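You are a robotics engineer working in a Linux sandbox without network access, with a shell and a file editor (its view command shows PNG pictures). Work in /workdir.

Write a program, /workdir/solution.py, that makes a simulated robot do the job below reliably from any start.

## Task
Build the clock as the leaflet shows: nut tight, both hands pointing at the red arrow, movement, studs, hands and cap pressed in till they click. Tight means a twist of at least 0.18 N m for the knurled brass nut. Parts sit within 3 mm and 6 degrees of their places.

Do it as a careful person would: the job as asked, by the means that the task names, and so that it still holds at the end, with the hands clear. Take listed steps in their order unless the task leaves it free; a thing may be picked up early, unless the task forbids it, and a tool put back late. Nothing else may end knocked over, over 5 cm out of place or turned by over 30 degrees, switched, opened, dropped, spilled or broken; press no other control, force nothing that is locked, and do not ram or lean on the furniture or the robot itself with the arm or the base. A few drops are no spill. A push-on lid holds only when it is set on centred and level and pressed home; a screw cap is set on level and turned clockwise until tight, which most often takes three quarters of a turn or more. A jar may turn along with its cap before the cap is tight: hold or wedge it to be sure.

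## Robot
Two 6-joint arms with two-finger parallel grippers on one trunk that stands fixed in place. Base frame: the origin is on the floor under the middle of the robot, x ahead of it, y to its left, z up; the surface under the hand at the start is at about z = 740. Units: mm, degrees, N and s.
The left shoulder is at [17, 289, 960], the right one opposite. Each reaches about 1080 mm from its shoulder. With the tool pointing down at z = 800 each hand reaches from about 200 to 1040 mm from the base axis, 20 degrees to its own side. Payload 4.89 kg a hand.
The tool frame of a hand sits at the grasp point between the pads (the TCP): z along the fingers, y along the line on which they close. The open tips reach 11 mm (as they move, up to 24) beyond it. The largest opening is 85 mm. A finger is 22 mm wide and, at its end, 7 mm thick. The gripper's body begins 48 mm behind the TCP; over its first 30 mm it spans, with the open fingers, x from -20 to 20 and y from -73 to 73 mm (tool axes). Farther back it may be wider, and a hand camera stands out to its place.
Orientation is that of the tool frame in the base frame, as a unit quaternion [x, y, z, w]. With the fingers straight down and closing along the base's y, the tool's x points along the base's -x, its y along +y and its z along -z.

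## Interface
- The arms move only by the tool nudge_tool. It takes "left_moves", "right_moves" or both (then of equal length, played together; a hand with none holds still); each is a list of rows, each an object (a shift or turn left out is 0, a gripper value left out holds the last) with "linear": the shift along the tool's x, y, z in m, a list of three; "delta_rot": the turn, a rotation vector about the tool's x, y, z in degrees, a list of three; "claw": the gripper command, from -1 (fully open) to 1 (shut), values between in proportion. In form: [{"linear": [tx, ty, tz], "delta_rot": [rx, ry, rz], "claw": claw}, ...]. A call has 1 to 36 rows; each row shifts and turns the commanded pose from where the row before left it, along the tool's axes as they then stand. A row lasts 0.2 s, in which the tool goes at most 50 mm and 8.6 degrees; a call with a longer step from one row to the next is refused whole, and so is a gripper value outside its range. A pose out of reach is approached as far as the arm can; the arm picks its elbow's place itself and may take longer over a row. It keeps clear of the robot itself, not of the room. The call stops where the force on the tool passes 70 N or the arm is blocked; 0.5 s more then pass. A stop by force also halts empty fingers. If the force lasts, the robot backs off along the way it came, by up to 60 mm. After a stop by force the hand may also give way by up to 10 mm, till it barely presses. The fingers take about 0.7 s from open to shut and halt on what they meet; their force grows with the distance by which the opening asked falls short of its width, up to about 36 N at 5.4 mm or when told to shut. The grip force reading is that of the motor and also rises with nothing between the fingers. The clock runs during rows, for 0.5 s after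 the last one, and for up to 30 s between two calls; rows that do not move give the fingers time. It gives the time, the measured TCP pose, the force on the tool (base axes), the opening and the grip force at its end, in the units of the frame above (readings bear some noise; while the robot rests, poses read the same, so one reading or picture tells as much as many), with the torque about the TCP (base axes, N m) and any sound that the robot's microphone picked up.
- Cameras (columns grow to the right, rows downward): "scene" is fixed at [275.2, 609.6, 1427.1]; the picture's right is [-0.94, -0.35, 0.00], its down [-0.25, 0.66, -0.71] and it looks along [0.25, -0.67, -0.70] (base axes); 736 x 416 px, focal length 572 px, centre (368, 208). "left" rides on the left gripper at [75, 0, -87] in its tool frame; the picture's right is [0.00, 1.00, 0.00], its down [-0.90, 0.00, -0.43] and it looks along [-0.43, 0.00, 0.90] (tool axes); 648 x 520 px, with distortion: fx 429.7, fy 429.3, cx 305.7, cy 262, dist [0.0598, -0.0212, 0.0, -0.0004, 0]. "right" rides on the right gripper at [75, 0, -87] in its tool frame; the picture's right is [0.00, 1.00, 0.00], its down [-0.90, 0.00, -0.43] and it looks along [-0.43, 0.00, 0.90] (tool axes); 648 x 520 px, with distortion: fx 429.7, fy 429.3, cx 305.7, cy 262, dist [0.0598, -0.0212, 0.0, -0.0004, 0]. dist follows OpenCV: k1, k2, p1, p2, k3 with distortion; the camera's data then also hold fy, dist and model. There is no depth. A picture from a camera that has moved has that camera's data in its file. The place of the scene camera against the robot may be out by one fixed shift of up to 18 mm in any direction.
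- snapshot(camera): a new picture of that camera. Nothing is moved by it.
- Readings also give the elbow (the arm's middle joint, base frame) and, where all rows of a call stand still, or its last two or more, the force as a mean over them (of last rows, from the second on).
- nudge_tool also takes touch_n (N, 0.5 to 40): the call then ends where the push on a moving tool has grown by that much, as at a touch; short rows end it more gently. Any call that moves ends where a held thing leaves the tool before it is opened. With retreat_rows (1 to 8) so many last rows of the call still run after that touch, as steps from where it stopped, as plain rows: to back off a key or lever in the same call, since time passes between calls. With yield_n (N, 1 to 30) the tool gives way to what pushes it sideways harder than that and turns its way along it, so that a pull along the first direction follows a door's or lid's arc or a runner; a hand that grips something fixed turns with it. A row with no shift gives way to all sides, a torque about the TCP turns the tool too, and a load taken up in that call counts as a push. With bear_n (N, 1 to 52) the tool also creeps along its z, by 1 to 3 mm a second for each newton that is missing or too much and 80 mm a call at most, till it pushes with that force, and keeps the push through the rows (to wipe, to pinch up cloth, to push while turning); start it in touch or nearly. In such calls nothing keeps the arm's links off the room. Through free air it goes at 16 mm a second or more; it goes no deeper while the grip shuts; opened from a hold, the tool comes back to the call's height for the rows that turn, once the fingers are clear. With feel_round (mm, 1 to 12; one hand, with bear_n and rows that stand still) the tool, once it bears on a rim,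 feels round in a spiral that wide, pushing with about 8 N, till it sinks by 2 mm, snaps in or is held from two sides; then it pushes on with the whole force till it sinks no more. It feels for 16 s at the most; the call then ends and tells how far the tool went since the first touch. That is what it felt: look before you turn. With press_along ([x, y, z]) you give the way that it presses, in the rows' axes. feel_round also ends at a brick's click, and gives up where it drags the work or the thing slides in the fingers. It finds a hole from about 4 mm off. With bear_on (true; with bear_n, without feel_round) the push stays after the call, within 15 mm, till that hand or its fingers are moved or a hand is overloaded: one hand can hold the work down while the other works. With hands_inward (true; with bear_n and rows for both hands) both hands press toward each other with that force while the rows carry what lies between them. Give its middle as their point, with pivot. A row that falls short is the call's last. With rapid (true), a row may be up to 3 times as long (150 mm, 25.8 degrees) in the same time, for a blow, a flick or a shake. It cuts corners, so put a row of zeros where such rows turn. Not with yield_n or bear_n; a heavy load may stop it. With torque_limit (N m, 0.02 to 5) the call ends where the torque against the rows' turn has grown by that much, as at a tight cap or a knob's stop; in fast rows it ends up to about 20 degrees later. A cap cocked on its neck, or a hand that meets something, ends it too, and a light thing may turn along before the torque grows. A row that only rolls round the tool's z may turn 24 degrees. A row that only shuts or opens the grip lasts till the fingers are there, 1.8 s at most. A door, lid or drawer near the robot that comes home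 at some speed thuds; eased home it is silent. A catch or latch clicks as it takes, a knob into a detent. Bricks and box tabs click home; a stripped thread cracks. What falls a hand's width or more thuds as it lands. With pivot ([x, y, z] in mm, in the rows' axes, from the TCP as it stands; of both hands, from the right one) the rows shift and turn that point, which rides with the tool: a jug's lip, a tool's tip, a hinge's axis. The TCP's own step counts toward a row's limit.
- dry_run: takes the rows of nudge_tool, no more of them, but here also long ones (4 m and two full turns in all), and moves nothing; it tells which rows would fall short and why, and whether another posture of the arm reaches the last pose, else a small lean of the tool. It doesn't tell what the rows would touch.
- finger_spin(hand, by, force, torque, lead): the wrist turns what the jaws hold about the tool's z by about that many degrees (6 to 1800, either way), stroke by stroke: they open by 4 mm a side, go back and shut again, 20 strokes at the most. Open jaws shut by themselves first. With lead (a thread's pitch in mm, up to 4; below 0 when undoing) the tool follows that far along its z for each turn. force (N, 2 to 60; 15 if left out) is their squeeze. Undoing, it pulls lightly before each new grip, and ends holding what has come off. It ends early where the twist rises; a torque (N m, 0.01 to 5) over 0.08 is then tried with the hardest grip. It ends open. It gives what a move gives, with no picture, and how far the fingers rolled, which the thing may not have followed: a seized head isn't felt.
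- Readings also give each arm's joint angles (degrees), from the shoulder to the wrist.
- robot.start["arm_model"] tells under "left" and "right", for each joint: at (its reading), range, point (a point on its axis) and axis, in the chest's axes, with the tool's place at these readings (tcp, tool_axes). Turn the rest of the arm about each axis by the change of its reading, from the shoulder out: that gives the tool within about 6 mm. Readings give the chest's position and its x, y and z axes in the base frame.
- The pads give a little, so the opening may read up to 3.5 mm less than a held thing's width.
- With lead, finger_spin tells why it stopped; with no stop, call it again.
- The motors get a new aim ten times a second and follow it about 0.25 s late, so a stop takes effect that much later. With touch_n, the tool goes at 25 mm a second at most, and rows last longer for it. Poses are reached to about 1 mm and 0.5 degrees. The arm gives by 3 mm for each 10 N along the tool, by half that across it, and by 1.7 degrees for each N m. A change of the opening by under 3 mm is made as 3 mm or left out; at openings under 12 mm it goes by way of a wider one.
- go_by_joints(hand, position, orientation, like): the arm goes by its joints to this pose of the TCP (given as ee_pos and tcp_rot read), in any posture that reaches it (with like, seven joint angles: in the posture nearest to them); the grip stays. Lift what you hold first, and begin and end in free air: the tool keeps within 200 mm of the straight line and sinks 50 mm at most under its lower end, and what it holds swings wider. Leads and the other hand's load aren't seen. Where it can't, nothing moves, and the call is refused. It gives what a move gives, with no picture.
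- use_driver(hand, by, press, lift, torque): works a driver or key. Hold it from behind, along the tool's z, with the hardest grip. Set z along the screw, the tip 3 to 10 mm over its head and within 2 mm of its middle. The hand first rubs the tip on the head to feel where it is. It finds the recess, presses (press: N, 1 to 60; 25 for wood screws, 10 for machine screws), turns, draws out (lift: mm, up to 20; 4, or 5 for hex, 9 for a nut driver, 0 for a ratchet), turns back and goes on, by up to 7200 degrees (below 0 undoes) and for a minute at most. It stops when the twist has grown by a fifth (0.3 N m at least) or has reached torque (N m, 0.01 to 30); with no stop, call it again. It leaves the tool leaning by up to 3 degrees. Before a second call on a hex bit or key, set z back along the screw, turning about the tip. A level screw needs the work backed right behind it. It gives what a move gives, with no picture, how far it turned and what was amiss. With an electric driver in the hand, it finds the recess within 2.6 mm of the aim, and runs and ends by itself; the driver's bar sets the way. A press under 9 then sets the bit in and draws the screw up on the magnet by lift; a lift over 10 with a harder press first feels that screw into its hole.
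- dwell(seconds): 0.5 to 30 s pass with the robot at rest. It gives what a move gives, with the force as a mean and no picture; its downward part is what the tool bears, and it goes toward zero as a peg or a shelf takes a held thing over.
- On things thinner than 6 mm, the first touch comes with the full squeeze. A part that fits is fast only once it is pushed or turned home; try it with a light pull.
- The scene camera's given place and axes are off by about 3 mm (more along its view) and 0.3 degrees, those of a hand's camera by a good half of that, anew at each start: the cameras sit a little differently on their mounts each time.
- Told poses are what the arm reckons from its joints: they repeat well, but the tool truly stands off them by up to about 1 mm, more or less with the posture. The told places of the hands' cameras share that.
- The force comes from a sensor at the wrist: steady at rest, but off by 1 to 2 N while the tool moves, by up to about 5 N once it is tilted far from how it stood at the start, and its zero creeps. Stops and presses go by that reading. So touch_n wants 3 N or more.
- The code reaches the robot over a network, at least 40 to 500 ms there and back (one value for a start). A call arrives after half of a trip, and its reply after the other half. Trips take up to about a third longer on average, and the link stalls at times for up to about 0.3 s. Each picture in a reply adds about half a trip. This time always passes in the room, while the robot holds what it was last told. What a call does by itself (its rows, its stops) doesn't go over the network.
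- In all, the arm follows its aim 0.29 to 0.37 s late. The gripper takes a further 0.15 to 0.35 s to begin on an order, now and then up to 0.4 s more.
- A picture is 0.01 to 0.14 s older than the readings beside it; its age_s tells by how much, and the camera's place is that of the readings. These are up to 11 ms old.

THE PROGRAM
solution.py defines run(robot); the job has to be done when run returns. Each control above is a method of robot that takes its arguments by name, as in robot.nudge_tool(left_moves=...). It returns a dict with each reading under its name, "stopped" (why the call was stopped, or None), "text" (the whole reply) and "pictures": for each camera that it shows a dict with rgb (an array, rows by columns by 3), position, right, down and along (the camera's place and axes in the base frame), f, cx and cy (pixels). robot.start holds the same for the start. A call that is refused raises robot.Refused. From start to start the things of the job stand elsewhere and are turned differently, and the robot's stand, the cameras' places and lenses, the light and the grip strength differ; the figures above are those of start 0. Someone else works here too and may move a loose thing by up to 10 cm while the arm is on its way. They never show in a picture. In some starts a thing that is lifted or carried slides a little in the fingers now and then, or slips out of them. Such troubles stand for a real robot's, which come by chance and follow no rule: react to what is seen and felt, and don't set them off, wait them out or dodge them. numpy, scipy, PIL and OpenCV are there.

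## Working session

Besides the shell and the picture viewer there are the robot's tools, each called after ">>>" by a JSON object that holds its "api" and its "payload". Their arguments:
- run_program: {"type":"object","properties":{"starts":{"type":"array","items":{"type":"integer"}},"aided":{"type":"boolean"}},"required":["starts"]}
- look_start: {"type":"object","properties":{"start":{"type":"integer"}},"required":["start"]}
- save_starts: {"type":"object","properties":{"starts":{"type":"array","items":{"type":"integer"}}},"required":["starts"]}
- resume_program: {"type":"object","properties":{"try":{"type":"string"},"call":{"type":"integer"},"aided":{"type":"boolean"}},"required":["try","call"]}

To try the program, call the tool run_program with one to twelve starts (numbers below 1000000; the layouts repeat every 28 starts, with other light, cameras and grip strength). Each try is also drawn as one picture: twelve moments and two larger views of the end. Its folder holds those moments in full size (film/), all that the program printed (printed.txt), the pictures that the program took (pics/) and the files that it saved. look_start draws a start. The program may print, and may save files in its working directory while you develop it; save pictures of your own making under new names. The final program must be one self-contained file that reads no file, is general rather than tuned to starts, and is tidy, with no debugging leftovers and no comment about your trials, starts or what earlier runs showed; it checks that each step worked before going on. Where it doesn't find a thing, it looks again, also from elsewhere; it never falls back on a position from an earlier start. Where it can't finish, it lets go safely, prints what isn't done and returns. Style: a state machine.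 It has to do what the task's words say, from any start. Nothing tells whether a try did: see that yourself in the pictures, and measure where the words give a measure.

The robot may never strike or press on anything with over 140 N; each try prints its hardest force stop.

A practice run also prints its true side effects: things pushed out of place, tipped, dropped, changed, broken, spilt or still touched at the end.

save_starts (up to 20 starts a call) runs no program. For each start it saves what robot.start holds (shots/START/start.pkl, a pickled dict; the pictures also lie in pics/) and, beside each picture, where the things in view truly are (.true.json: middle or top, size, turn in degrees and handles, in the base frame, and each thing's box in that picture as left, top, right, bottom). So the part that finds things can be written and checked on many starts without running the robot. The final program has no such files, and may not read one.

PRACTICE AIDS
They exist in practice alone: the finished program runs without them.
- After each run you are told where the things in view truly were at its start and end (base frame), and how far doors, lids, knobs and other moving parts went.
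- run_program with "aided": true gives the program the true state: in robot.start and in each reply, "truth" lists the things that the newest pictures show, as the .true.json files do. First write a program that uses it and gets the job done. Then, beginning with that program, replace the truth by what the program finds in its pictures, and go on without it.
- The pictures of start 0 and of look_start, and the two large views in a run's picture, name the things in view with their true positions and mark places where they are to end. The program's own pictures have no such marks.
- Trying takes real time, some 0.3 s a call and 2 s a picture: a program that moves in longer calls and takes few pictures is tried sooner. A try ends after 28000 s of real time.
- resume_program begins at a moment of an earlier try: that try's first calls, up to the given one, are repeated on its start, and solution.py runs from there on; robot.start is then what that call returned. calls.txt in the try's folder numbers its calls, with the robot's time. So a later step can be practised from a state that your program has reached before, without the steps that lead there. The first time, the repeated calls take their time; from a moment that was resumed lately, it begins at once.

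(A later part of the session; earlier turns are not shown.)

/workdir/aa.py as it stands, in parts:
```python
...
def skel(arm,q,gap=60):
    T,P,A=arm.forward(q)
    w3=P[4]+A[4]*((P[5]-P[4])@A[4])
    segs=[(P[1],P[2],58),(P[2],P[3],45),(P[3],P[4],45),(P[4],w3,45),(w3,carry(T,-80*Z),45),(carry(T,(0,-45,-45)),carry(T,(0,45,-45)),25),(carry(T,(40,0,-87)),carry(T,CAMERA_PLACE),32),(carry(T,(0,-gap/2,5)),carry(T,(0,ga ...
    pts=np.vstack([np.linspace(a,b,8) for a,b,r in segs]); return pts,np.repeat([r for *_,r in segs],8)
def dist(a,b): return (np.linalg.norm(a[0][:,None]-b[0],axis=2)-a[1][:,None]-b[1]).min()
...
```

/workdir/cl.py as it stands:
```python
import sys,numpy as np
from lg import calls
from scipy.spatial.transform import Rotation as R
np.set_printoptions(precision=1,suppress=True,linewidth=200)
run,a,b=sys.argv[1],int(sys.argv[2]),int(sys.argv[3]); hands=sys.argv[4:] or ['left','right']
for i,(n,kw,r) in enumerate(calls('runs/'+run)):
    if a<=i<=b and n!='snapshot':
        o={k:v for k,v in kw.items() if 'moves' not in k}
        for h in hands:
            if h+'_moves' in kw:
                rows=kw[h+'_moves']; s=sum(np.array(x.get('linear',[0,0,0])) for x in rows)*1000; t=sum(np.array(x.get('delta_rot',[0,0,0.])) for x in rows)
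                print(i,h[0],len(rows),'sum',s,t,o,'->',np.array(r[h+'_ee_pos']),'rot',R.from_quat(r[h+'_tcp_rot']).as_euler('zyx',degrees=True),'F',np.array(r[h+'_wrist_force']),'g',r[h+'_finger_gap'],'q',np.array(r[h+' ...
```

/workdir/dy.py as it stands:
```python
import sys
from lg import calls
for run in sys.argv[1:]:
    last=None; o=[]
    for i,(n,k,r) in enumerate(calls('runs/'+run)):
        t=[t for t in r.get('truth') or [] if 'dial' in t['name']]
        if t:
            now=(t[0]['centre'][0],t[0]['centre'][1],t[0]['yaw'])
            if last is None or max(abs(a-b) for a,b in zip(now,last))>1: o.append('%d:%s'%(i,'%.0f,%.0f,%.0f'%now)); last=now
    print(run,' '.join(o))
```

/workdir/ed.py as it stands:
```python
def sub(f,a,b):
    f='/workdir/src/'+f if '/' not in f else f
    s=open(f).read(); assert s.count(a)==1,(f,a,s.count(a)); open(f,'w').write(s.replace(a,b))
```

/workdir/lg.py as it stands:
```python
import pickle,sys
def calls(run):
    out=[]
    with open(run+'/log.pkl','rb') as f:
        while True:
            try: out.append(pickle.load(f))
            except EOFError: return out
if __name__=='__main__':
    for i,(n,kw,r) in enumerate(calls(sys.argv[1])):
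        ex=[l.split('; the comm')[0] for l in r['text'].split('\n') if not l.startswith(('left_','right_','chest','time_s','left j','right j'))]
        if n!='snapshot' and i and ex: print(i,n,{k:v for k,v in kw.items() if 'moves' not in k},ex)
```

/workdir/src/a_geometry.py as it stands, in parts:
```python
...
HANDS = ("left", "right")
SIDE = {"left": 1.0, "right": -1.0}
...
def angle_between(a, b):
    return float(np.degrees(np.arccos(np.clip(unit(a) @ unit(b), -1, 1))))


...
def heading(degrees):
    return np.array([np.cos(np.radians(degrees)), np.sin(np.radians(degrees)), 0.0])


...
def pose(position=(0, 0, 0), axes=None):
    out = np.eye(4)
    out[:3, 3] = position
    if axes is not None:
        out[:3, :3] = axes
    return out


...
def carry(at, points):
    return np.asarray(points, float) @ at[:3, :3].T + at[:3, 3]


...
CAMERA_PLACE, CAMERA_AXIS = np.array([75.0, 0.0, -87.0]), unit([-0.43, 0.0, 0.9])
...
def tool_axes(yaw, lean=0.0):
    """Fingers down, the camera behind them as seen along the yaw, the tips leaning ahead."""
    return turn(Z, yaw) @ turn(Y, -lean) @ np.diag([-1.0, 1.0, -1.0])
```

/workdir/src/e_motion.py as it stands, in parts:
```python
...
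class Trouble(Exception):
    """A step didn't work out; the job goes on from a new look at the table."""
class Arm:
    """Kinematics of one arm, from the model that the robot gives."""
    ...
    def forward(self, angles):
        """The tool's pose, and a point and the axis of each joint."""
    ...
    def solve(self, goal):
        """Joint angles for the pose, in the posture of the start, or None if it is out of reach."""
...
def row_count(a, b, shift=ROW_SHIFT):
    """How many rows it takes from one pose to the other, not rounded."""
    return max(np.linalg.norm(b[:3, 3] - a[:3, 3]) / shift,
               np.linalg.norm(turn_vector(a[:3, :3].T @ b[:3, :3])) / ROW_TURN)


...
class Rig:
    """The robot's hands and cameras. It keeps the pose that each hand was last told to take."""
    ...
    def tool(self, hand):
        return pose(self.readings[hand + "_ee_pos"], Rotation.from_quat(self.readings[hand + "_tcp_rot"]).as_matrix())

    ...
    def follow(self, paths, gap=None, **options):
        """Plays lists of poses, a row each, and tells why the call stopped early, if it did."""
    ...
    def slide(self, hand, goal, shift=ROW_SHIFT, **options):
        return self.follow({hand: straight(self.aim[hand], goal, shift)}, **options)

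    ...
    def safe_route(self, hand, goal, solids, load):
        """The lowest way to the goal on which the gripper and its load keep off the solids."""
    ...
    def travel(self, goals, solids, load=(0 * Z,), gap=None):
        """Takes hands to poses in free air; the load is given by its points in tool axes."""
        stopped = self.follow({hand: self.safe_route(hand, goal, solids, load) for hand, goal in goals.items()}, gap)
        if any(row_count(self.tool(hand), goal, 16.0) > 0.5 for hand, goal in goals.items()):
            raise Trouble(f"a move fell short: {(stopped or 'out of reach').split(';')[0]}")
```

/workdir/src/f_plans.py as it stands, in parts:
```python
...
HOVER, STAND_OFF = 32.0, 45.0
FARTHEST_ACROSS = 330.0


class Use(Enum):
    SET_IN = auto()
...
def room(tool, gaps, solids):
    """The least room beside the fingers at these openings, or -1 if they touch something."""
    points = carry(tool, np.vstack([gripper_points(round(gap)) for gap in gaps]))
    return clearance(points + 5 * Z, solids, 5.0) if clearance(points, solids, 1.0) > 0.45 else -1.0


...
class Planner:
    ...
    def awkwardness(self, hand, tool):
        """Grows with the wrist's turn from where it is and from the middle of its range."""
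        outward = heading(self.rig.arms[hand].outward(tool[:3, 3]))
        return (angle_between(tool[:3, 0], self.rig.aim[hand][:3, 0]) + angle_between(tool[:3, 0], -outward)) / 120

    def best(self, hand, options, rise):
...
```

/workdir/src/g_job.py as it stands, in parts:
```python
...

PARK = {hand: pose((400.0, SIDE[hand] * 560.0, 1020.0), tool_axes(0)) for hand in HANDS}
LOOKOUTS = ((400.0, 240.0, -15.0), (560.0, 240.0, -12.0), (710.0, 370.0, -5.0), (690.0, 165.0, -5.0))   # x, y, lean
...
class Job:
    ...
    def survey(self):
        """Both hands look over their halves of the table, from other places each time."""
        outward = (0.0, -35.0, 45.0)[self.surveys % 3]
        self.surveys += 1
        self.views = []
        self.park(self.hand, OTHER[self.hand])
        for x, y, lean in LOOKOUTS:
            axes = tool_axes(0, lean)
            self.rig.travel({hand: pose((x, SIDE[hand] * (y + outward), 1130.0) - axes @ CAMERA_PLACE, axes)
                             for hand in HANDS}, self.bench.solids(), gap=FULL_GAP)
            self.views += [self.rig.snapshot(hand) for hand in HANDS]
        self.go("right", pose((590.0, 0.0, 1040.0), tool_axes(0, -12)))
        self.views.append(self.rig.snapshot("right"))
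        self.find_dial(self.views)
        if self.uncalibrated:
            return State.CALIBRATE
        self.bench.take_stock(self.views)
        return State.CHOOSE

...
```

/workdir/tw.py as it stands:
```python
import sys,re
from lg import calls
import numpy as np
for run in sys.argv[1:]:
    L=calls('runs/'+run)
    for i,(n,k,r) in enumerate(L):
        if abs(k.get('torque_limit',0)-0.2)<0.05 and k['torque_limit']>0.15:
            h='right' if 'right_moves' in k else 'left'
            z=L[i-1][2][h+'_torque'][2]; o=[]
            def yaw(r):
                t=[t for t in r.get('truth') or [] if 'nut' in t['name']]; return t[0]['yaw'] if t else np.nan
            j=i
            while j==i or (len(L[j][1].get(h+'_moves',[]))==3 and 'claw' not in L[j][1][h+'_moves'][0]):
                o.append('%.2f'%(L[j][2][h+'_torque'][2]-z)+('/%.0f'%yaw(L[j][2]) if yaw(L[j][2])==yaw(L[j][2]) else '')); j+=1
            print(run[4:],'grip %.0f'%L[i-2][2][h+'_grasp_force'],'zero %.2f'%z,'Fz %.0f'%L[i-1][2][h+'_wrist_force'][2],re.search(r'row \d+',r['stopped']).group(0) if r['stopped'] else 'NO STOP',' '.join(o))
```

View /workdir/v/m.png

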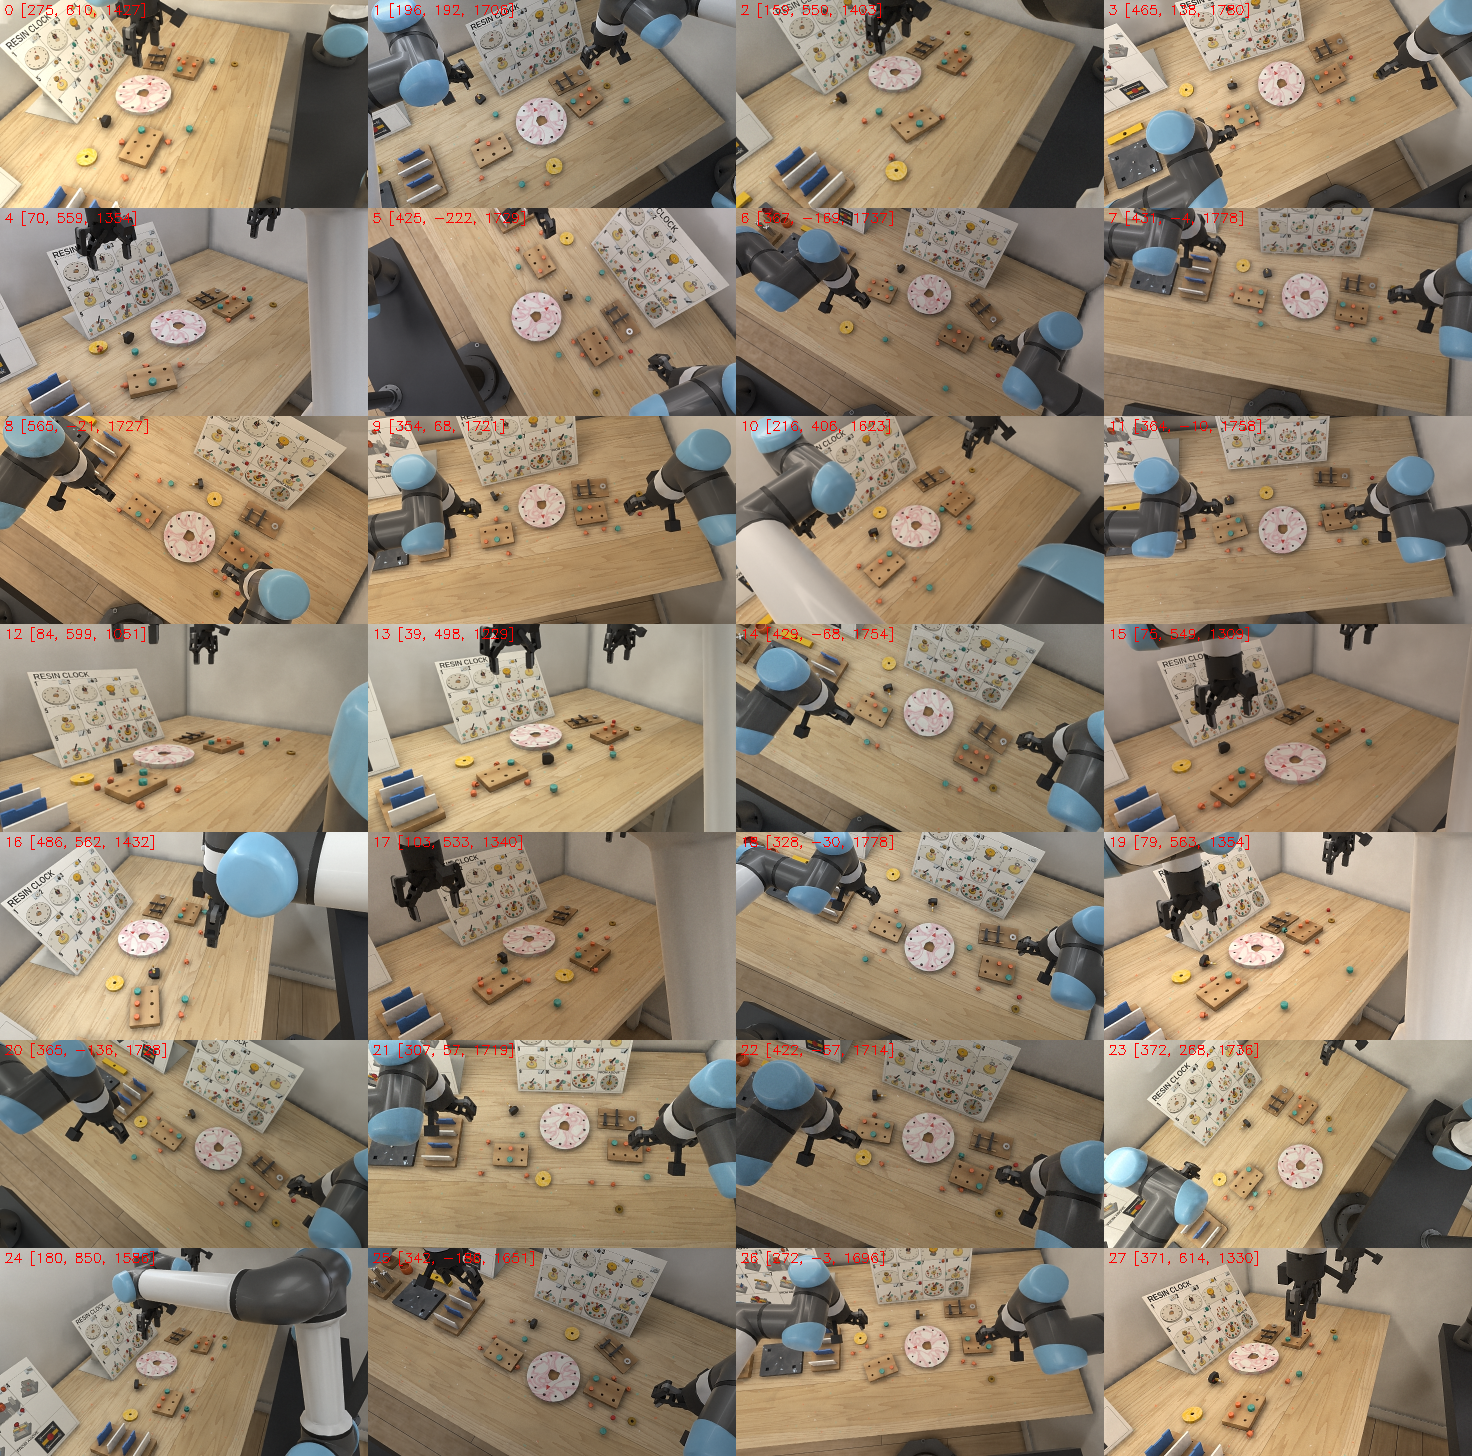

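```bash
cd /workdir && cat > park.py <<'E'
from aa import *
L=calls('runs/033_start72')
class R: start=L[0][2]
rig=Rig(R); AL,AR=rig.arms['left'],rig.arms['right']
# left poses: grasps and viewpoints about parts at y=Y
def poses(Yp):
    out=[]
    for x in (380,460,560,700,850):
        for yaw in range(0,360,45):
            for z in (770,900):
                q=AL.solve(pose((x,Yp,z),tool_axes(yaw)))
                if q is not None: out.append(skel(AL,q,85))
    return out
S={Yp:poses(Yp) for Yp in (-200,-250,-300,-330)}
for x,y,z,yaw in [(430,-430,1000,0),(430,-400,1000,0),(380,-400,1020,0),(340,-400,1020,0),(300,-400,1020,0),(300,-420,1100,0),(280,-420,1020,0),(260,-420,1020,0),(300,-400,1150,0),(340,-420,1020,0),(600,-400,1100,0)]:
    q=AR.solve(pose((x,y,z),tool_axes(yaw)))
    if q is None: print((x,y,z),None); continue
    s=skel(AR,q,85); P=AR.forward(q)[1]
    print((x,y,z,yaw),q.round(),'miny',P[:,1].min().round(),'minx',P[:,0].min().round(),{Yp:round(min(dist(s,t) for t in S[Yp])) for Yp in S})
for x,y,lean in LOOKOUTS:
  for o in (0,-35,45):
    axes=tool_axes(0,lean); q=AR.solve(pose((x,-(y+o),1130.)-axes@CAMERA_PLACE,axes)); print(x,y+o,None if q is None else AR.forward(q)[1][:,1].min().round())
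E
python3 park.py
cat > miny.py <<'E'
from aa import *
for run in sys.argv[1:]:
    L=calls(run)
    class R: start=L[0][2]
    rig=Rig(R); rd={}; m=[];ml=[];mr=[]
    for i,(n,kw,r) in enumerate(L):
        rd.update(r)
        T,P,A=rig.arms['right'].forward(np.array(rd['right_joint angles'])[Arm.JOINTS])
        if abs(T[1,3]+430)>3 and abs(T[1,3]+560)>3: m.append((round(P[:,1].min()),i,round(T[0,3]),round(T[1,3]),round(T[2,3])))
        ml.append((round(rd['left_ee_pos'][1]),round(rd['left_ee_pos'][0]))); mr.append((round(rd['right_ee_pos'][1]),round(rd['right_ee_pos'][0])))
    print(run[5:],sorted(m)[:2],min(ml),max(mr))
E
python3 miny.py runs/02[4-6]* runs/030* runs/032* 2>&1 | tail -40
```

```text
(430, -430, 1000, 0) [-23. -17. 126. 108.  90. -23.] miny -508.0 minx -55.0 {-200: 71, -250: 24, -300: -12, -330: -36}
(430, -400, 1000, 0) [-18. -17. 126. 108.  90. -18.] miny -489.0 minx -58.0 {-200: 42, -250: -1, -300: -36, -330: -38}
(380, -400, 1020, 0) [-21. -27. 128. 101.  90. -21.] miny -482.0 minx -118.0 {-200: 41, -250: -3, -300: -18, -330: -44}
(340, -400, 1020, 0) [-25. -35. 132.  97.  90. -25.] miny -474.0 minx -158.0 {-200: 50, -250: 13, -300: -15, -330: -22}
(300, -400, 1020, 0) [-29. -43. 134.  91.  90. -29.] miny -462.0 minx -192.0 {-200: 66, -250: 21, -300: -7, -330: -7}
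(300, -420, 1100, 0) [-34. -43. 122.  80.  90. -34.] miny -469.0 minx -174.0 {-200: 108, -250: 79, -300: 40, -330: 22}
(280, -420, 1020, 0) [-38. -48. 135.  87.  90. -38.] miny -460.0 minx -187.0 {-200: 90, -250: 46, -300: 14, -330: 9}
(260, -420, 1020, 0) [-42. -53. 136.  83.  90. -42.] miny -447.0 minx -188.0 {-200: 98, -250: 58, -300: 30, -330: 25}
(300, -400, 1150, 0) [-29. -41. 114.  74.  90. -29.] miny -462.0 minx -178.0 {-200: 112, -250: 72, -300: 40, -330: 24}
(340, -420, 1020, 0) [-29. -35. 132.  97.  90. -29.] miny -483.0 minx -150.0 {-200: 68, -250: 26, -300: -6, -330: -17}
(600, -400, 1100, 0) [-12.   5.  92.  96.  90. -12.] miny -503.0 minx 60.0 {-200: 90, -250: 43, -300: -2, -330: 29}
400.0 240.0 -420.0
400.0 205.0 -420.0
400.0 285.0 -420.0
560.0 240.0 -420.0
560.0 205.0 -420.0
560.0 285.0 -420.0
710.0 370.0 -485.0
710.0 335.0 -455.0
710.0 415.0 -523.0
690.0 165.0 -420.0
690.0 130.0 -420.0
690.0 210.0 -420.0
024_start0 [(-471, 0, 617, -358, 992), (-470, 516, 616, -358, 992)] (-90, 690) (44, 698)
024_start1 [(-433, 279, 636, -311, 1029), (-433, 280, 636, -311, 1029)] (-54, 570) (100, 572)
024_start15 [(-432, 416, 488, -310, 1031), (-432, 417, 488, -310, 1031)] (-31, 575) (87, 554)
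024_start7 [(-493, 79, 842, -379, 832), (-493, 80, 842, -379, 832)] (-97, 715) (52, 708)
025_start11 [(-518, 597, 825, -408, 834), (-518, 598, 825, -408, 834)] (-223, 683) (54, 558)
025_start13 [(-506, 172, 428, -427, 1000), (-500, 86, 667, -392, 832)] (-54, 773) (27, 843)
025_start16 [(-497, 77, 576, -392, 831), (-497, 78, 576, -392, 831)] (-111, 825) (28, 878)
025_start27 [(-522, 570, 741, -417, 811), (-522, 571, 741, -417, 811)] (-141, 851) (20, 496)
025_start35 [(-522, 513, 617, -423, 833), (-522, 514, 617, -423, 833)] (-96, 719) (54, 709)
025_start4 [(-453, 99, 400, -347, 830), (-453, 100, 400, -347, 830)] (8, 520) (116, 631)
025_start43 [(-420, 0, 537, -255, 1084), (-420, 1, 485, -230, 1029)] (-29, 576) (293, 533)
025_start9 [(-511, 350, 432, -433, 999), (-504, 142, 642, -398, 831)] (-31, 579) (116, 748)
026_start30 [(-510, 0, 619, -408, 1048), (-509, 524, 618, -407, 1048)] (-111, 705) (43, 696)
026_start31 [(-435, 111, 787, -310, 1037), (-435, 112, 787, -310, 1037)] (7, 739) (40, 739)
026_start33 [(-420, 0, 500, -252, 1084), (-420, 1, 485, -230, 1029)] (-21, 454) (4, 454)
026_start34 [(-489, 524, 658, -380, 835), (-489, 525, 658, -380, 835)] (-57, 765) (69, 719)
026_start36 [(-433, 92, 635, -310, 1030), (-433, 93, 635, -310, 1030)] (-55, 675) (98, 663)
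026_start38 [(-447, 0, 636, -328, 991), (-420, 1, 486, -230, 1029)] (19, 577) (48, 576)
026_start40 [(-515, 466, 499, -426, 835), (-515, 467, 499, -426, 835)] (-38, 632) (54, 658)
026_start42 [(-463, 0, 653, -347, 1073), (-420, 1, 485, -230, 1029)] (23, 678) (55, 678)
026_start45 [(-420, 0, 605, -248, 1076), (-420, 1, 485, -230, 1029)] (-51, 737) (0, 590)
026_start46 [(-461, 85, 437, -355, 831), (-461, 86, 437, -355, 831)] (-30, 606) (123, 605)
026_start47 [(-420, 0, 539, -272, 1034), (-420, 1, 485, -231, 1029)] (10, 640) (40, 641)
026_start48 [(-420, 0, 606, -189, 1015), (-420, 1, 485, -230, 1030)] (8, 765) (41, 765)
030_start33 [(-522, 449, 777, -415, 1037), (-522, 450, 777, -415, 1037)] (-82, 492) (40, 481)
030_start38 [(-488, 89, 558, -384, 832), (-488, 90, 558, -384, 832)] (-44, 603) (100, 647)
030_start42 [(-485, 7, 778, -370, 1036), (-485, 8, 778, -370, 1036)] (-225, 534) (111, 732)
030_start45 [(-485, 7, 777, -371, 1037), (-485, 8, 777, -371, 1037)] (-98, 801) (44, 762)
030_start47 [(-485, 7, 777, -370, 1037), (-485, 8, 777, -370, 1037)] (-53, 673) (102, 674)
030_start48 [(-524, 381, 777, -416, 1036), (-524, 382, 777, -416, 1036)] (-50, 783) (87, 842)
030_start49 [(-522, 513, 778, -414, 1036), (-522, 514, 778, -414, 1036)] (-54, 702) (98, 734)
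030_start50 [(-485, 7, 777, -371, 1037), (-485, 8, 777, -371, 1037)] (-62, 696) (79, 648)
032_start51 [(-523, 401, 778, -416, 1037), (-523, 402, 778, -416, 1037)] (-25, 499) (334, 567)
032_start52 [(-503, 90, 518, -407, 831), (-503, 91, 518, -407, 831)] (-107, 759) (10, 695)
032_start53 [(-486, 7, 778, -371, 1037), (-486, 8, 778, -371, 1037)] (-107, 591) (33, 662)
032_start54 [(-502, 0, 615, -397, 1039), (-501, 500, 614, -396, 1041)] (-132, 620) (235, 675)
032_start56 [(-519, 71, 777, -412, 1037), (-519, 72, 777, -412, 1037)] (-90, 692) (46, 621)
032_start59 [(-485, 7, 777, -370, 1037), (-485, 8, 777, -370, 1037)] (-53, 772) (103, 766)
032_start60 [(-484, 7, 777, -369, 1037), (-484, 8, 777, -369, 1037)] (7, 520) (115, 627)
032_start75 [(-485, 7, 778, -370, 1037), (-485, 8, 778, -370, 1037)] (-51, 674) (104, 672)
```

```bash
cd /workdir && python3 - <<'E'
from ed import sub
sub('g_job.py','''PARK = {hand: pose((400.0, SIDE[hand] * 560.0, 1020.0), tool_axes(0)) for hand in HANDS}''',
'''PARK = {"left": pose((400.0, 560.0, 1020.0), tool_axes(0)), "right": pose((330.0, -420.0, 1100.0), tool_axes(0))}''')
sub('g_job.py','(0.0, -35.0, 45.0)','(0.0, -35.0, 25.0)')
sub('f_plans.py','''FARTHEST_ACROSS = 330.0
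''','''FARTHEST_ACROSS = 330.0
WRIST_HEIGHT = 240.0
WRIST_ROOM = {"left": (-260.0, 600.0), "right": (-400.0, 330.0)}    # in y, between the parked arm and the wall
''')
sub('f_plans.py','''        """Grows with the wrist's turn from where it is and from the middle of its range."""
        outward = heading(self.rig.arms[hand].outward(tool[:3, 3]))
        return (angle_between(tool[:3, 0], self.rig.aim[hand][:3, 0]) + angle_between(tool[:3, 0], -outward)) / 120
''','''        """Grows with the wrist's turn from where it is and from the middle of its range, and as it leaves its room."""
        outward = heading(self.rig.arms[hand].outward(tool[:3, 3]))
        turning = angle_between(tool[:3, 0], self.rig.aim[hand][:3, 0]) + angle_between(tool[:3, 0], -outward)
        wrist = carry(tool, -WRIST_HEIGHT * Z)[1]
        return turning / 120 + abs(wrist - np.clip(wrist, *WRIST_ROOM[hand])) / 2
''')
sub('e_motion.py','''        stopped = self.follow({hand: self.safe_route(hand, goal, solids, load) for hand, goal in goals.items()}, gap)
        if any(row_count(self.tool(hand), goal, 16.0) > 0.5 for hand, goal in goals.items()):
            raise Trouble(f"a move fell short: {(stopped or 'out of reach').split(';')[0]}")''',
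'''        routes = {hand: [self.aim[hand]] + self.safe_route(hand, goal, solids, load) for hand, goal in goals.items()}
        stopped = self.follow({hand: route[1:] for hand, route in routes.items()}, gap) or "out of reach"
        if any(row_count(self.tool(hand), goal, 16.0) > 0.5 for hand, goal in goals.items()):
            if "blocked" in stopped:
                for hand, route in routes.items():
                    self.back_off(hand, route)
            raise Trouble(f"a move fell short: {stopped.split(';')[0]}")

    def back_off(self, hand, route):
        """Goes two rows back on a route, so as not to lean on what was met there."""
        reached = np.argmin([row_count(at, self.tool(hand)) for at in route])
        self.slide(hand, route[max(0, reached - 2)])''')
E
sed -i 's/for x,y,z,yaw in \[.*/for x,y,z,yaw in [(330,-420,1100,0),(350,-420,1100,0),(300,-420,1100,0)]:/; s/for o in (0,-35,45)/for o in (25,)/' park.py; python3 park.py
grep -n "HOUR\|hour" -A3 runs/033_start83/notes.txt | sed -n 1,200p | cut -c1-200 | tail -62
```

```text
(330, -420, 1100, 0) [-30. -37. 121.  84.  90. -30.] miny -480.0 minx -158.0 {-200: 111, -250: 65, -300: 20, -330: -3}
(350, -420, 1100, 0) [-28. -33. 119.  86.  90. -28.] miny -486.0 minx -144.0 {-200: 106, -250: 59, -300: 11, -330: -16}
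(300, -420, 1100, 0) [-34. -43. 122.  80.  90. -34.] miny -469.0 minx -174.0 {-200: 108, -250: 79, -300: 40, -330: 22}
400.0 265.0 -420.0
560.0 265.0 -420.0
710.0 395.0 -506.0
690.0 190.0 -420.0
330:[472]    errand G(right SET_IN c0 open27 lean0 hour([ 819.  -220.3  756. ] t0 b2 m0.15))
331:[472] LOOK hour hand t932
332:[476]    look_closer hour([ 818.1 -220.1  756.1] t0 b2 m0.18)
333:[476]     G(right SET_IN c0 open27 lean0 hour([ 818.1 -220.1  756.1] t0 b2 m0.18))
334:[476] PICK hour hand t937
335-[478]    adjust [ 0.1 -0.1  0. ] m0.13
336-[480]    touch 5N 0.2 
337-[481]    grip right 16.9 30N
338:[482] SET_IN hour hand t947
339-[484]    locate_dial True [815.  -73.6 740.4] b-177.5
340-[484]    fit_held moved [-0.1 -0.  -0.1] turn 0.8 m0.12
341-[486]    touch 7N 6.9 stop
--
346:[492] CHECK hour hand t970
347-[493]    locate_dial True [815.3 -73.5 740.3] b-177.5
348:[493]    fit_seat hour hand m0.16 d1.3 turn 4.4
349:[493] PRESS hour hand t970
350-[495]    locate_dial True [815.3 -73.3 740.2] b-177.5
351-[497]    touch 4N 5.4 stop
352-[497]    feel_top 1.43
--
402:[541]    fit_seat hour hand m0.40 d0.1 turn 3.6
403-[541]    fit_seat minute hand m0.31 d0.2 turn 0.6
404-[541] FINISH None t1054
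405-[541] The clock is built.
```

```bash
cd /workdir && python3 dy.py 033_start67 033_start83 033_start69 033_start72; python3 tw.py 033_start67 033_start83 033_start69 033_start72
```

```text
033_start67 0:589,-16,85 148:589,-15,81
033_start83 0:816,-75,92 396:818,-73,93 469:815,-73,93
033_start69 0:804,-40,179
033_start72 0:834,-37,-96 326:834,-35,-96 412:832,-37,-96
start67 grip 27 zero 0.00 Fz 7 row 15 -0.19/172 0.15/170 0.17/168 0.19/167 0.15/167 0.13/166 0.14/166 0.17/166 0.17/165 0.15/165 0.16/165
start83 grip 30 zero 0.01 Fz 4 row 8 -0.13/49 0.13/47 0.17/45 0.14/44 0.15/43 0.16/43 0.17/42 0.21/42 0.15/41 0.13/41 0.11/41
start69 grip 32 zero -0.02 Fz 6 row 4 -0.16 0.15 0.14 0.15 0.16 0.19 0.21 0.17 0.13 0.13 0.16
start72 grip 45 zero -0.01 Fz 5 row 2 -0.30 0.34
```

```bash
cd /workdir && sed -n 338,402p runs/033_start83/notes.txt | cut -c1-200; python3 cl.py 033_start83 484 500 right | cut -c1-220; cat runs/033_start83/printed.txt | cut -c1-300 | head -40
```

```text
[482] SET_IN hour hand t947
[484]    locate_dial True [815.  -73.6 740.4] b-177.5
[484]    fit_held moved [-0.1 -0.  -0.1] turn 0.8 m0.12
[486]    touch 7N 6.9 stop
[487]    fit_held moved [-0. -0. -0.] turn 0.3 m0.05
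[488]    touch 14N 15.0 stop
[489]    touch 21N 16.5 stop
[490]    touch 30N 25.5 stop
[492] CHECK hour hand t970
[493]    locate_dial True [815.3 -73.5 740.3] b-177.5
[493]    fit_seat hour hand m0.16 d1.3 turn 4.4
[493] PRESS hour hand t970
[495]    locate_dial True [815.3 -73.3 740.2] b-177.5
[497]    touch 4N 5.4 stop
[497]    feel_top 1.43
[498]    touch 14N 15.0 stop
[499]    touch 21N 18.1 stop heard: snap
[500]    errand G(right SET_IN c2 open24 lean0 minu([ 819.8 -265.2  756. ] t0 b2 m0.12))
[500] LOOK minute hand t982
[504]    look_closer minu([ 819.9 -264.9  756. ] t0 b2 m0.15)
[504]     G(right SET_IN c0 open24 lean0 minu([ 819.9 -264.9  756. ] t0 b2 m0.15))
[504] PICK minute hand t990
[506]    adjust [ 0.1 -0.1 -0.1] m0.14
[508]    touch 5N 0.4 
[509]    grip right 14.4 30N
[510] SET_IN minute hand t1000
[512]    locate_dial True [815.2 -73.2 740.2] b-177.6
[512]    fit_held moved [ 0.2 -0.2  0.3] turn 0.5 m0.04
[514]    touch 7N 16.3 stop
[515]    fit_held moved [-0.1  0.  -0.1] turn 0.2 m0.20
[516]    feel_in [-0.7, -0.3, -13.3] | snap | it sank and bears again, or is held from two sides z809.6
[518] CHECK minute hand t1019
[519]    locate_dial True [815.3 -73.6 740.5] b-177.5
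[519]    fit_seat minute hand m0.33 d0.1 turn 0.3
[519]    errand G(right SET_IN c1 open26 lean0 cap([ 741.3 -416.7  740. ] t0 b0 m0.02))
[519] LOOK cap t1019
[523]    look_closer cap([ 741.6 -416.3  740.1] t0 b0 m0.11)
[523]     G(right SET_IN c0 open26 lean0 cap([ 741.6 -416.3  740.1] t0 b0 m0.11))
[523] PICK cap t1028
[525]    adjust [0.  0.1 0. ] m0.08
[527]    touch 5N 0.1 
[528]    grip right 15.5 30N
[529] SET_IN cap t1036
[531]    locate_dial True [815.3 -73.6 740.2] b-177.5
[531]    fit_held moved [0.  0.  0.1] turn 0.0 m0.05
[533]    touch 7N 7.0 stop
[534]    touch 14N 13.1 stop heard: snap
[536] CHECK cap t1049
[537]    locate_dial True [815.6 -73.6 740.1] b-177.5
[537]    fit_seat cap m0.09 d0.3 turn 0.0
[537] INSPECT None t1049
[541]    fit_seat teal stud at 12 o'clock m0.18 d0.2 turn 0.0
[541]    fit_seat teal stud at 3 o'clock m0.11 d0.3 turn 0.0
[541]    fit_seat teal stud at 6 o'clock m0.11 d0.2 turn 0.0
[541]    fit_seat teal stud at 9 o'clock m0.15 d0.7 turn 0.0
[541]    fit_seat orange stud at 1 o'clock m0.09 d0.1 turn 0.0
[541]    fit_seat orange stud at 2 o'clock m0.08 d0.1 turn 0.0
[541]    fit_seat orange stud at 4 o'clock m0.09 d0.2 turn 0.0
[541]    fit_seat orange stud at 5 o'clock m0.08 d0.1 turn 0.0
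[541]    fit_seat orange stud at 7 o'clock m0.08 d0.1 turn 0.0
[541]    fit_seat orange stud at 8 o'clock m0.10 d0.1 turn 0.0
[541]    fit_seat orange stud at 10 o'clock m0.09 d0.2 turn 0.0
[541]    fit_seat orange stud at 11 o'clock m0.09 d0.1 turn 0.0
[541]    fit_seat cap m0.12 d0.2 turn 0.0
[541]    fit_seat hour hand m0.40 d0.1 turn 3.6
485 r 3 sum [-1.  -0.3 23.7] [ 0.  -0.  -0.7] {} -> [814.8 -73.5 832.6] rot [ -3.6   0.  179.9] F [ 1.2 -0.9 -0.5] g 16.9 q [ 109.    90.1 -168.1] None
486 r 14 sum [ 0.1  0.  34.4] [ 0. -0.  0.] {'touch_n': 7.0} -> [814.5 -73.7 805.7] rot [ -3.6   0.  179.9] F [ 1.3 -0.2  1. ] g 16.9 q [ 111.7   90.1 -168.1] stopped in row 14 (right hand): the force on the tool changed
488 r 11 sum [ 0.  -0.  15.1] [0. 0. 0.] {'touch_n': 14.0} -> [814.7 -73.6 805.6] rot [ -3.6   0.  179.9] F [ 1.  -0.8  1.9] g 16.9 q [ 111.7   90.1 -168.1] stopped in row 7 (right hand): the force on the tool changed by
489 r 14 sum [ 0.  -0.  19.7] [0. 0. 0.] {'touch_n': 21.0} -> [815.5 -73.4 802.4] rot [  -3.4    0.3 -180. ] F [ 0.5 -1.   2.3] g 16.9 q [ 112.5   90.1 -168.1] stopped in row 13 (right hand): the force on the tool change
490 r 17 sum [-0.2 -0.  25.5] [0. 0. 0.] {'touch_n': 30.0} -> [815.3 -73.6 802.4] rot [ -3.4   0.3 179.9] F [ 0.4 -0.8  3. ] g 16.9 q [ 112.4   90.1 -168.1] stopped in row 13 (right hand): the force on the tool changed b
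491 r 1 sum [0 0 0] [0. 0. 0.] {} -> [814.4 -74.1 801.1] rot [ -3.6  -0.2 179.6] F [ 0.9 -1.1 -0.7] g 26.6 q [ 111.8   90.2 -168.1] None
492 r 3 sum [  0.3   0.1 -55. ] [0. 0. 0.] {} -> [815. -74. 856.] rot [ -3.6  -0.2 179.6] F [ 1.5 -0.8 -0.8] g 26.6 q [ 106.1   90.2 -168.1] None
494 r 1 sum [ 0.1 -0.3 -3.4] [ 0.2 -0.1  1. ] {} -> [814.9 -73.7 859.5] rot [  -2.4   -0.3 -179.8] F [ 1.2 -0.6 -1.1] g 10.1 q [ 105.7   89.7 -167.1] None
496 r 1 sum [ 0.2 -0.2 24.9] [-0.1  0.1 -0.1] {} -> [815.1 -73.9 834.5] rot [  -2.4   -0.3 -179.8] F [ 1.  -0.7 -0.9] g 10.1 q [ 108.4   89.7 -167.1] None
497 r 6 sum [ 0.1 -0.1 28.9] [-0.1  0.1 -0. ] {'touch_n': 4.0} -> [815.5 -73.6 811.4] rot [  -2.4   -0.3 -179.8] F [ 1.5 -1.   0.2] g 10.1 q [ 110.7   89.8 -167.1] stopped in row 6 (right hand): the force on the tool cha
498 r 11 sum [ 0.1  0.1 15.1] [0. 0. 0.] {'touch_n': 14.0} -> [815.8 -73.5 811.3] rot [  -2.4   -0.3 -179.8] F [ 1.  -1.1  1.1] g 10.1 q [ 110.6   89.8 -167.1] stopped in row 8 (right hand): the force on the tool changed
499 r 14 sum [ 0.1  0.1 19.6] [0. 0. 0.] {'touch_n': 21.0} -> [815.7 -73.6 809.8] rot [  -2.4   -0.2 -179.9] F [ 1.2 -1.   2.7] g 10.1 q [ 110.9   89.8 -167.1] stopped in row 10 (right hand): the force on the tool change
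500 r 3 sum [ -0.2  -0.1 -55. ] [0. 0. 0.] {} -> [815.1 -73.8 863.8] rot [  -2.4   -0.1 -179.8] F [ 1.1 -0.8 -0.9] g 10.1 q [ 105.5   89.8 -167.1] None
real time 1478 s, cpu 122 s
```

```bash
cd /workdir && cat tw.py dy.py cl.py; grep -n "TIGHTEN" -A30 runs/033_start67/notes.txt | cut -c1-160 | head -50
```

```text
import sys,re
from lg import calls
import numpy as np
for run in sys.argv[1:]:
    L=calls('runs/'+run)
    for i,(n,k,r) in enumerate(L):
        if abs(k.get('torque_limit',0)-0.2)<0.05 and k['torque_limit']>0.15:
            h='right' if 'right_moves' in k else 'left'
            z=L[i-1][2][h+'_torque'][2]; o=[]
            def yaw(r):
                t=[t for t in r.get('truth') or [] if 'nut' in t['name']]; return t[0]['yaw'] if t else np.nan
            j=i
            while j==i or (len(L[j][1].get(h+'_moves',[]))==3 and 'claw' not in L[j][1][h+'_moves'][0]):
                o.append('%.2f'%(L[j][2][h+'_torque'][2]-z)+('/%.0f'%yaw(L[j][2]) if yaw(L[j][2])==yaw(L[j][2]) else '')); j+=1
            print(run[4:],'grip %.0f'%L[i-2][2][h+'_grasp_force'],'zero %.2f'%z,'Fz %.0f'%L[i-1][2][h+'_wrist_force'][2],re.search(r'row \d+',r['stopped']).group(0) if r['stopped'] else 'NO STOP',' '.join(o))
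import sys
from lg import calls
for run in sys.argv[1:]:
    last=None; o=[]
    for i,(n,k,r) in enumerate(calls('runs/'+run)):
        t=[t for t in r.get('truth') or [] if 'dial' in t['name']]
        if t:
            now=(t[0]['centre'][0],t[0]['centre'][1],t[0]['yaw'])
            if last is None or max(abs(a-b) for a,b in zip(now,last))>1: o.append('%d:%s'%(i,'%.0f,%.0f,%.0f'%now)); last=now
    print(run,' '.join(o))
import sys,numpy as np
from lg import calls
from scipy.spatial.transform import Rotation as R
np.set_printoptions(precision=1,suppress=True,linewidth=200)
run,a,b=sys.argv[1],int(sys.argv[2]),int(sys.argv[3]); hands=sys.argv[4:] or ['left','right']
for i,(n,kw,r) in enumerate(calls('runs/'+run)):
    if a<=i<=b and n!='snapshot':
        o={k:v for k,v in kw.items() if 'moves' not in k}
        for h in hands:
            if h+'_moves' in kw:
                rows=kw[h+'_moves']; s=sum(np.array(x.get('linear',[0,0,0])) for x in rows)*1000; t=sum(np.array(x.get('delta_rot',[0,0,0.])) for x in rows)
                print(i,h[0],len(rows),'sum',s,t,o,'->',np.array(r[h+'_ee_pos']),'rot',R.from_quat(r[h+'_tcp_rot']).as_euler('zyx',degrees=True),'F',np.array(r[h+'_wrist_force']),'g',r[h+'_finger_gap'],'q',np.array(r[h+'_joint angles'])[4:],str(r['stopped'])[:70])
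62:[99] TIGHTEN nut t200
63-[101]    locate_dial True [589.  -16.  739.9] b175.2
64-[103]    touch 4N 12.6 stop
65-[103]    feel_top 8.65
66-[107]    grip right 27.6 27N
67-[107]    take_nut left 8.6 ahead 326 z 804.8
68-[111]    grip right 28.1 27N
69-[111]    take_nut left 7.1 ahead 326 z 803.1
70-[115]    grip right 28.1 27N
71-[115]    take_nut left 5.6 ahead 326 z 801.1
72-[119]    grip right 28.1 27N
73-[119]    take_nut left 4.1 ahead 326 z 800.0
74-[123]    grip right 28.1 27N
75-[123]    take_nut left 2.6 ahead 326 z 798.0
76-[127]    grip right 28.1 27N
77-[127]    take_nut left 1.1 ahead 326 z 796.7
78-[131]    grip right 28.1 27N
79-[131]    take_nut left -0.2 ahead 326 z 795.6
80-[135]    grip right 28.1 27N
81-[135]    take_nut left 0.0 ahead 326 z 797.0
82-[148]    twist_nut True 0.22
83-[150] PRESS nut t318
84-[152]    locate_dial True [589.4 -15.3 739.8] b175.2
85-[154]    touch 4N 3.5 stop
86-[154]    feel_top -0.50
87-[155]    errand G(left SET_IN c0 open31 lean0 teal([639.2 154.7 758.1] t0 b0 m0.13))
88-[155] LOOK teal stud at 12 o'clock t326
89-[160]    look_closer teal([639.1 154.7 757.9] t0 b0 m0.14) err[-0.9 -1.3 -0.1] y-77 t0
90-[160]     G(left SET_IN c0 open31 lean0 teal([639.1 154.7 757.9] t0 b0 m0.14))
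91-[160] PICK teal stud at 12 o'clock t336
92-[162]    adjust [ 0.2  0.2 -0.1] m0.07
```

```bash
cd /workdir; for r in runs/02[4-9]* runs/03*; do [ -f $r/notes.txt ] && echo "$r $(grep 'fit_seat.*hand' $r/notes.txt | awk '{printf "%s:%s ", $3,$8}') $(grep -c '\] PRESS.*hand' $r/notes.txt)"; done
```

```text
runs/024_start0 hour:0.7 minute:0.3 hour:-1.4 minute:0.3  0
runs/024_start1 hour:-0.5 minute:-0.6 hour:0.3 minute:-0.3  0
runs/024_start15  0
runs/024_start7  0
runs/025_start11 hour:1.7 minute:-0.1 hour:2.8 minute:0.5  1
runs/025_start13 hour:-0.1 minute:-0.5 hour:-2.1 minute:-0.7  0
runs/025_start16 hour:-0.7 minute:-0.7 hour:-0.8 minute:-0.9  0
runs/025_start27 hour:1.4 minute:0.9 hour:1.7 minute:1.2  1
runs/025_start35 hour:-0.2 minute:-0.3 hour:1.3 minute:0.0  0
runs/025_start4  1
runs/025_start43 hour:-0.3 minute:-0.8 hour:1.2 minute:-0.6  0
runs/025_start9 hour:0.0 minute:-0.0 hour:-1.3 minute:-0.0  0
runs/026_start30 hour:-0.2 minute:1.7 hour:-0.3 minute:1.8  1
runs/026_start31  0
runs/026_start33  0
runs/026_start34 hour:0.1 minute:-0.3 hour:-1.3 minute:-0.7  1
runs/026_start36 hour:-0.5 minute:-0.5 hour:-1.4 minute:-0.6  0
runs/026_start38  0
runs/026_start40 hour:1.1 minute:0.1 hour:0.1 minute:0.1  0
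runs/026_start42  0
runs/026_start45  0
runs/026_start46 hour:0.5 minute:0.7 hour:0.9 minute:0.9  0
runs/026_start47  0
runs/026_start48  0
runs/027_start30  0
runs/028_start40  0
runs/029_start30  0
runs/030_start33 hour:-0.7 minute:-0.2 hour:-0.6 minute:-0.1  0
runs/030_start38 hour:-0.7 minute:0.0 hour:0.6 minute:0.4  2
runs/030_start42 hour:-0.2 minute:-0.3 hour:-1.5 minute:-0.1  0
runs/030_start45 hour:-0.1 minute:-0.3 hour:-1.6 minute:-0.4  0
runs/030_start47  0
runs/030_start48 hour:0.2 minute:-0.2 hour:-0.5 minute:-0.2  0
runs/030_start49 hour:-1.4 minute:-0.3 hour:-0.7 minute:-0.2  0
runs/030_start50 hour:0.3 minute:0.4 hour:0.9 minute:0.5  0
runs/031_start45  0
runs/032_start51 hour:-0.5 minute:-0.4 hour:1.3 minute:-0.6  0
runs/032_start52 hour:0.5 minute:0.6 hour:-0.3 minute:0.4  0
runs/032_start53 hour:-0.1 minute:-0.5 hour:1.1 minute:-0.5  0
runs/032_start54 hour:-0.4 minute:0.2 hour:1.3 minute:0.5  0
runs/032_start56 hour:0.7 minute:0.1 hour:-1.2 minute:0.1  0
runs/032_start59 hour:-0.9 minute:-0.9 hour:0.5 minute:-0.6  0
runs/032_start60 hour:-0.4 minute:-0.5 hour:0.5 minute:-0.1  0
runs/032_start75 hour:-0.2 minute:0.3 hour:0.6 minute:0.4  0
runs/033_start67 hour:0.9 minute:0.8 hour:2.1 minute:1.1  0
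runs/033_start69 hour:0.7 minute:-0.5 hour:-1.1 minute:-0.5  0
runs/033_start70  0
runs/033_start72 hour:0.4 minute:0.3 hour:-0.4 minute:0.0  0
runs/033_start76  0
runs/033_start77  0
runs/033_start79  0
runs/033_start83 hour:4.4 minute:0.3 hour:3.6 minute:0.6  1
```

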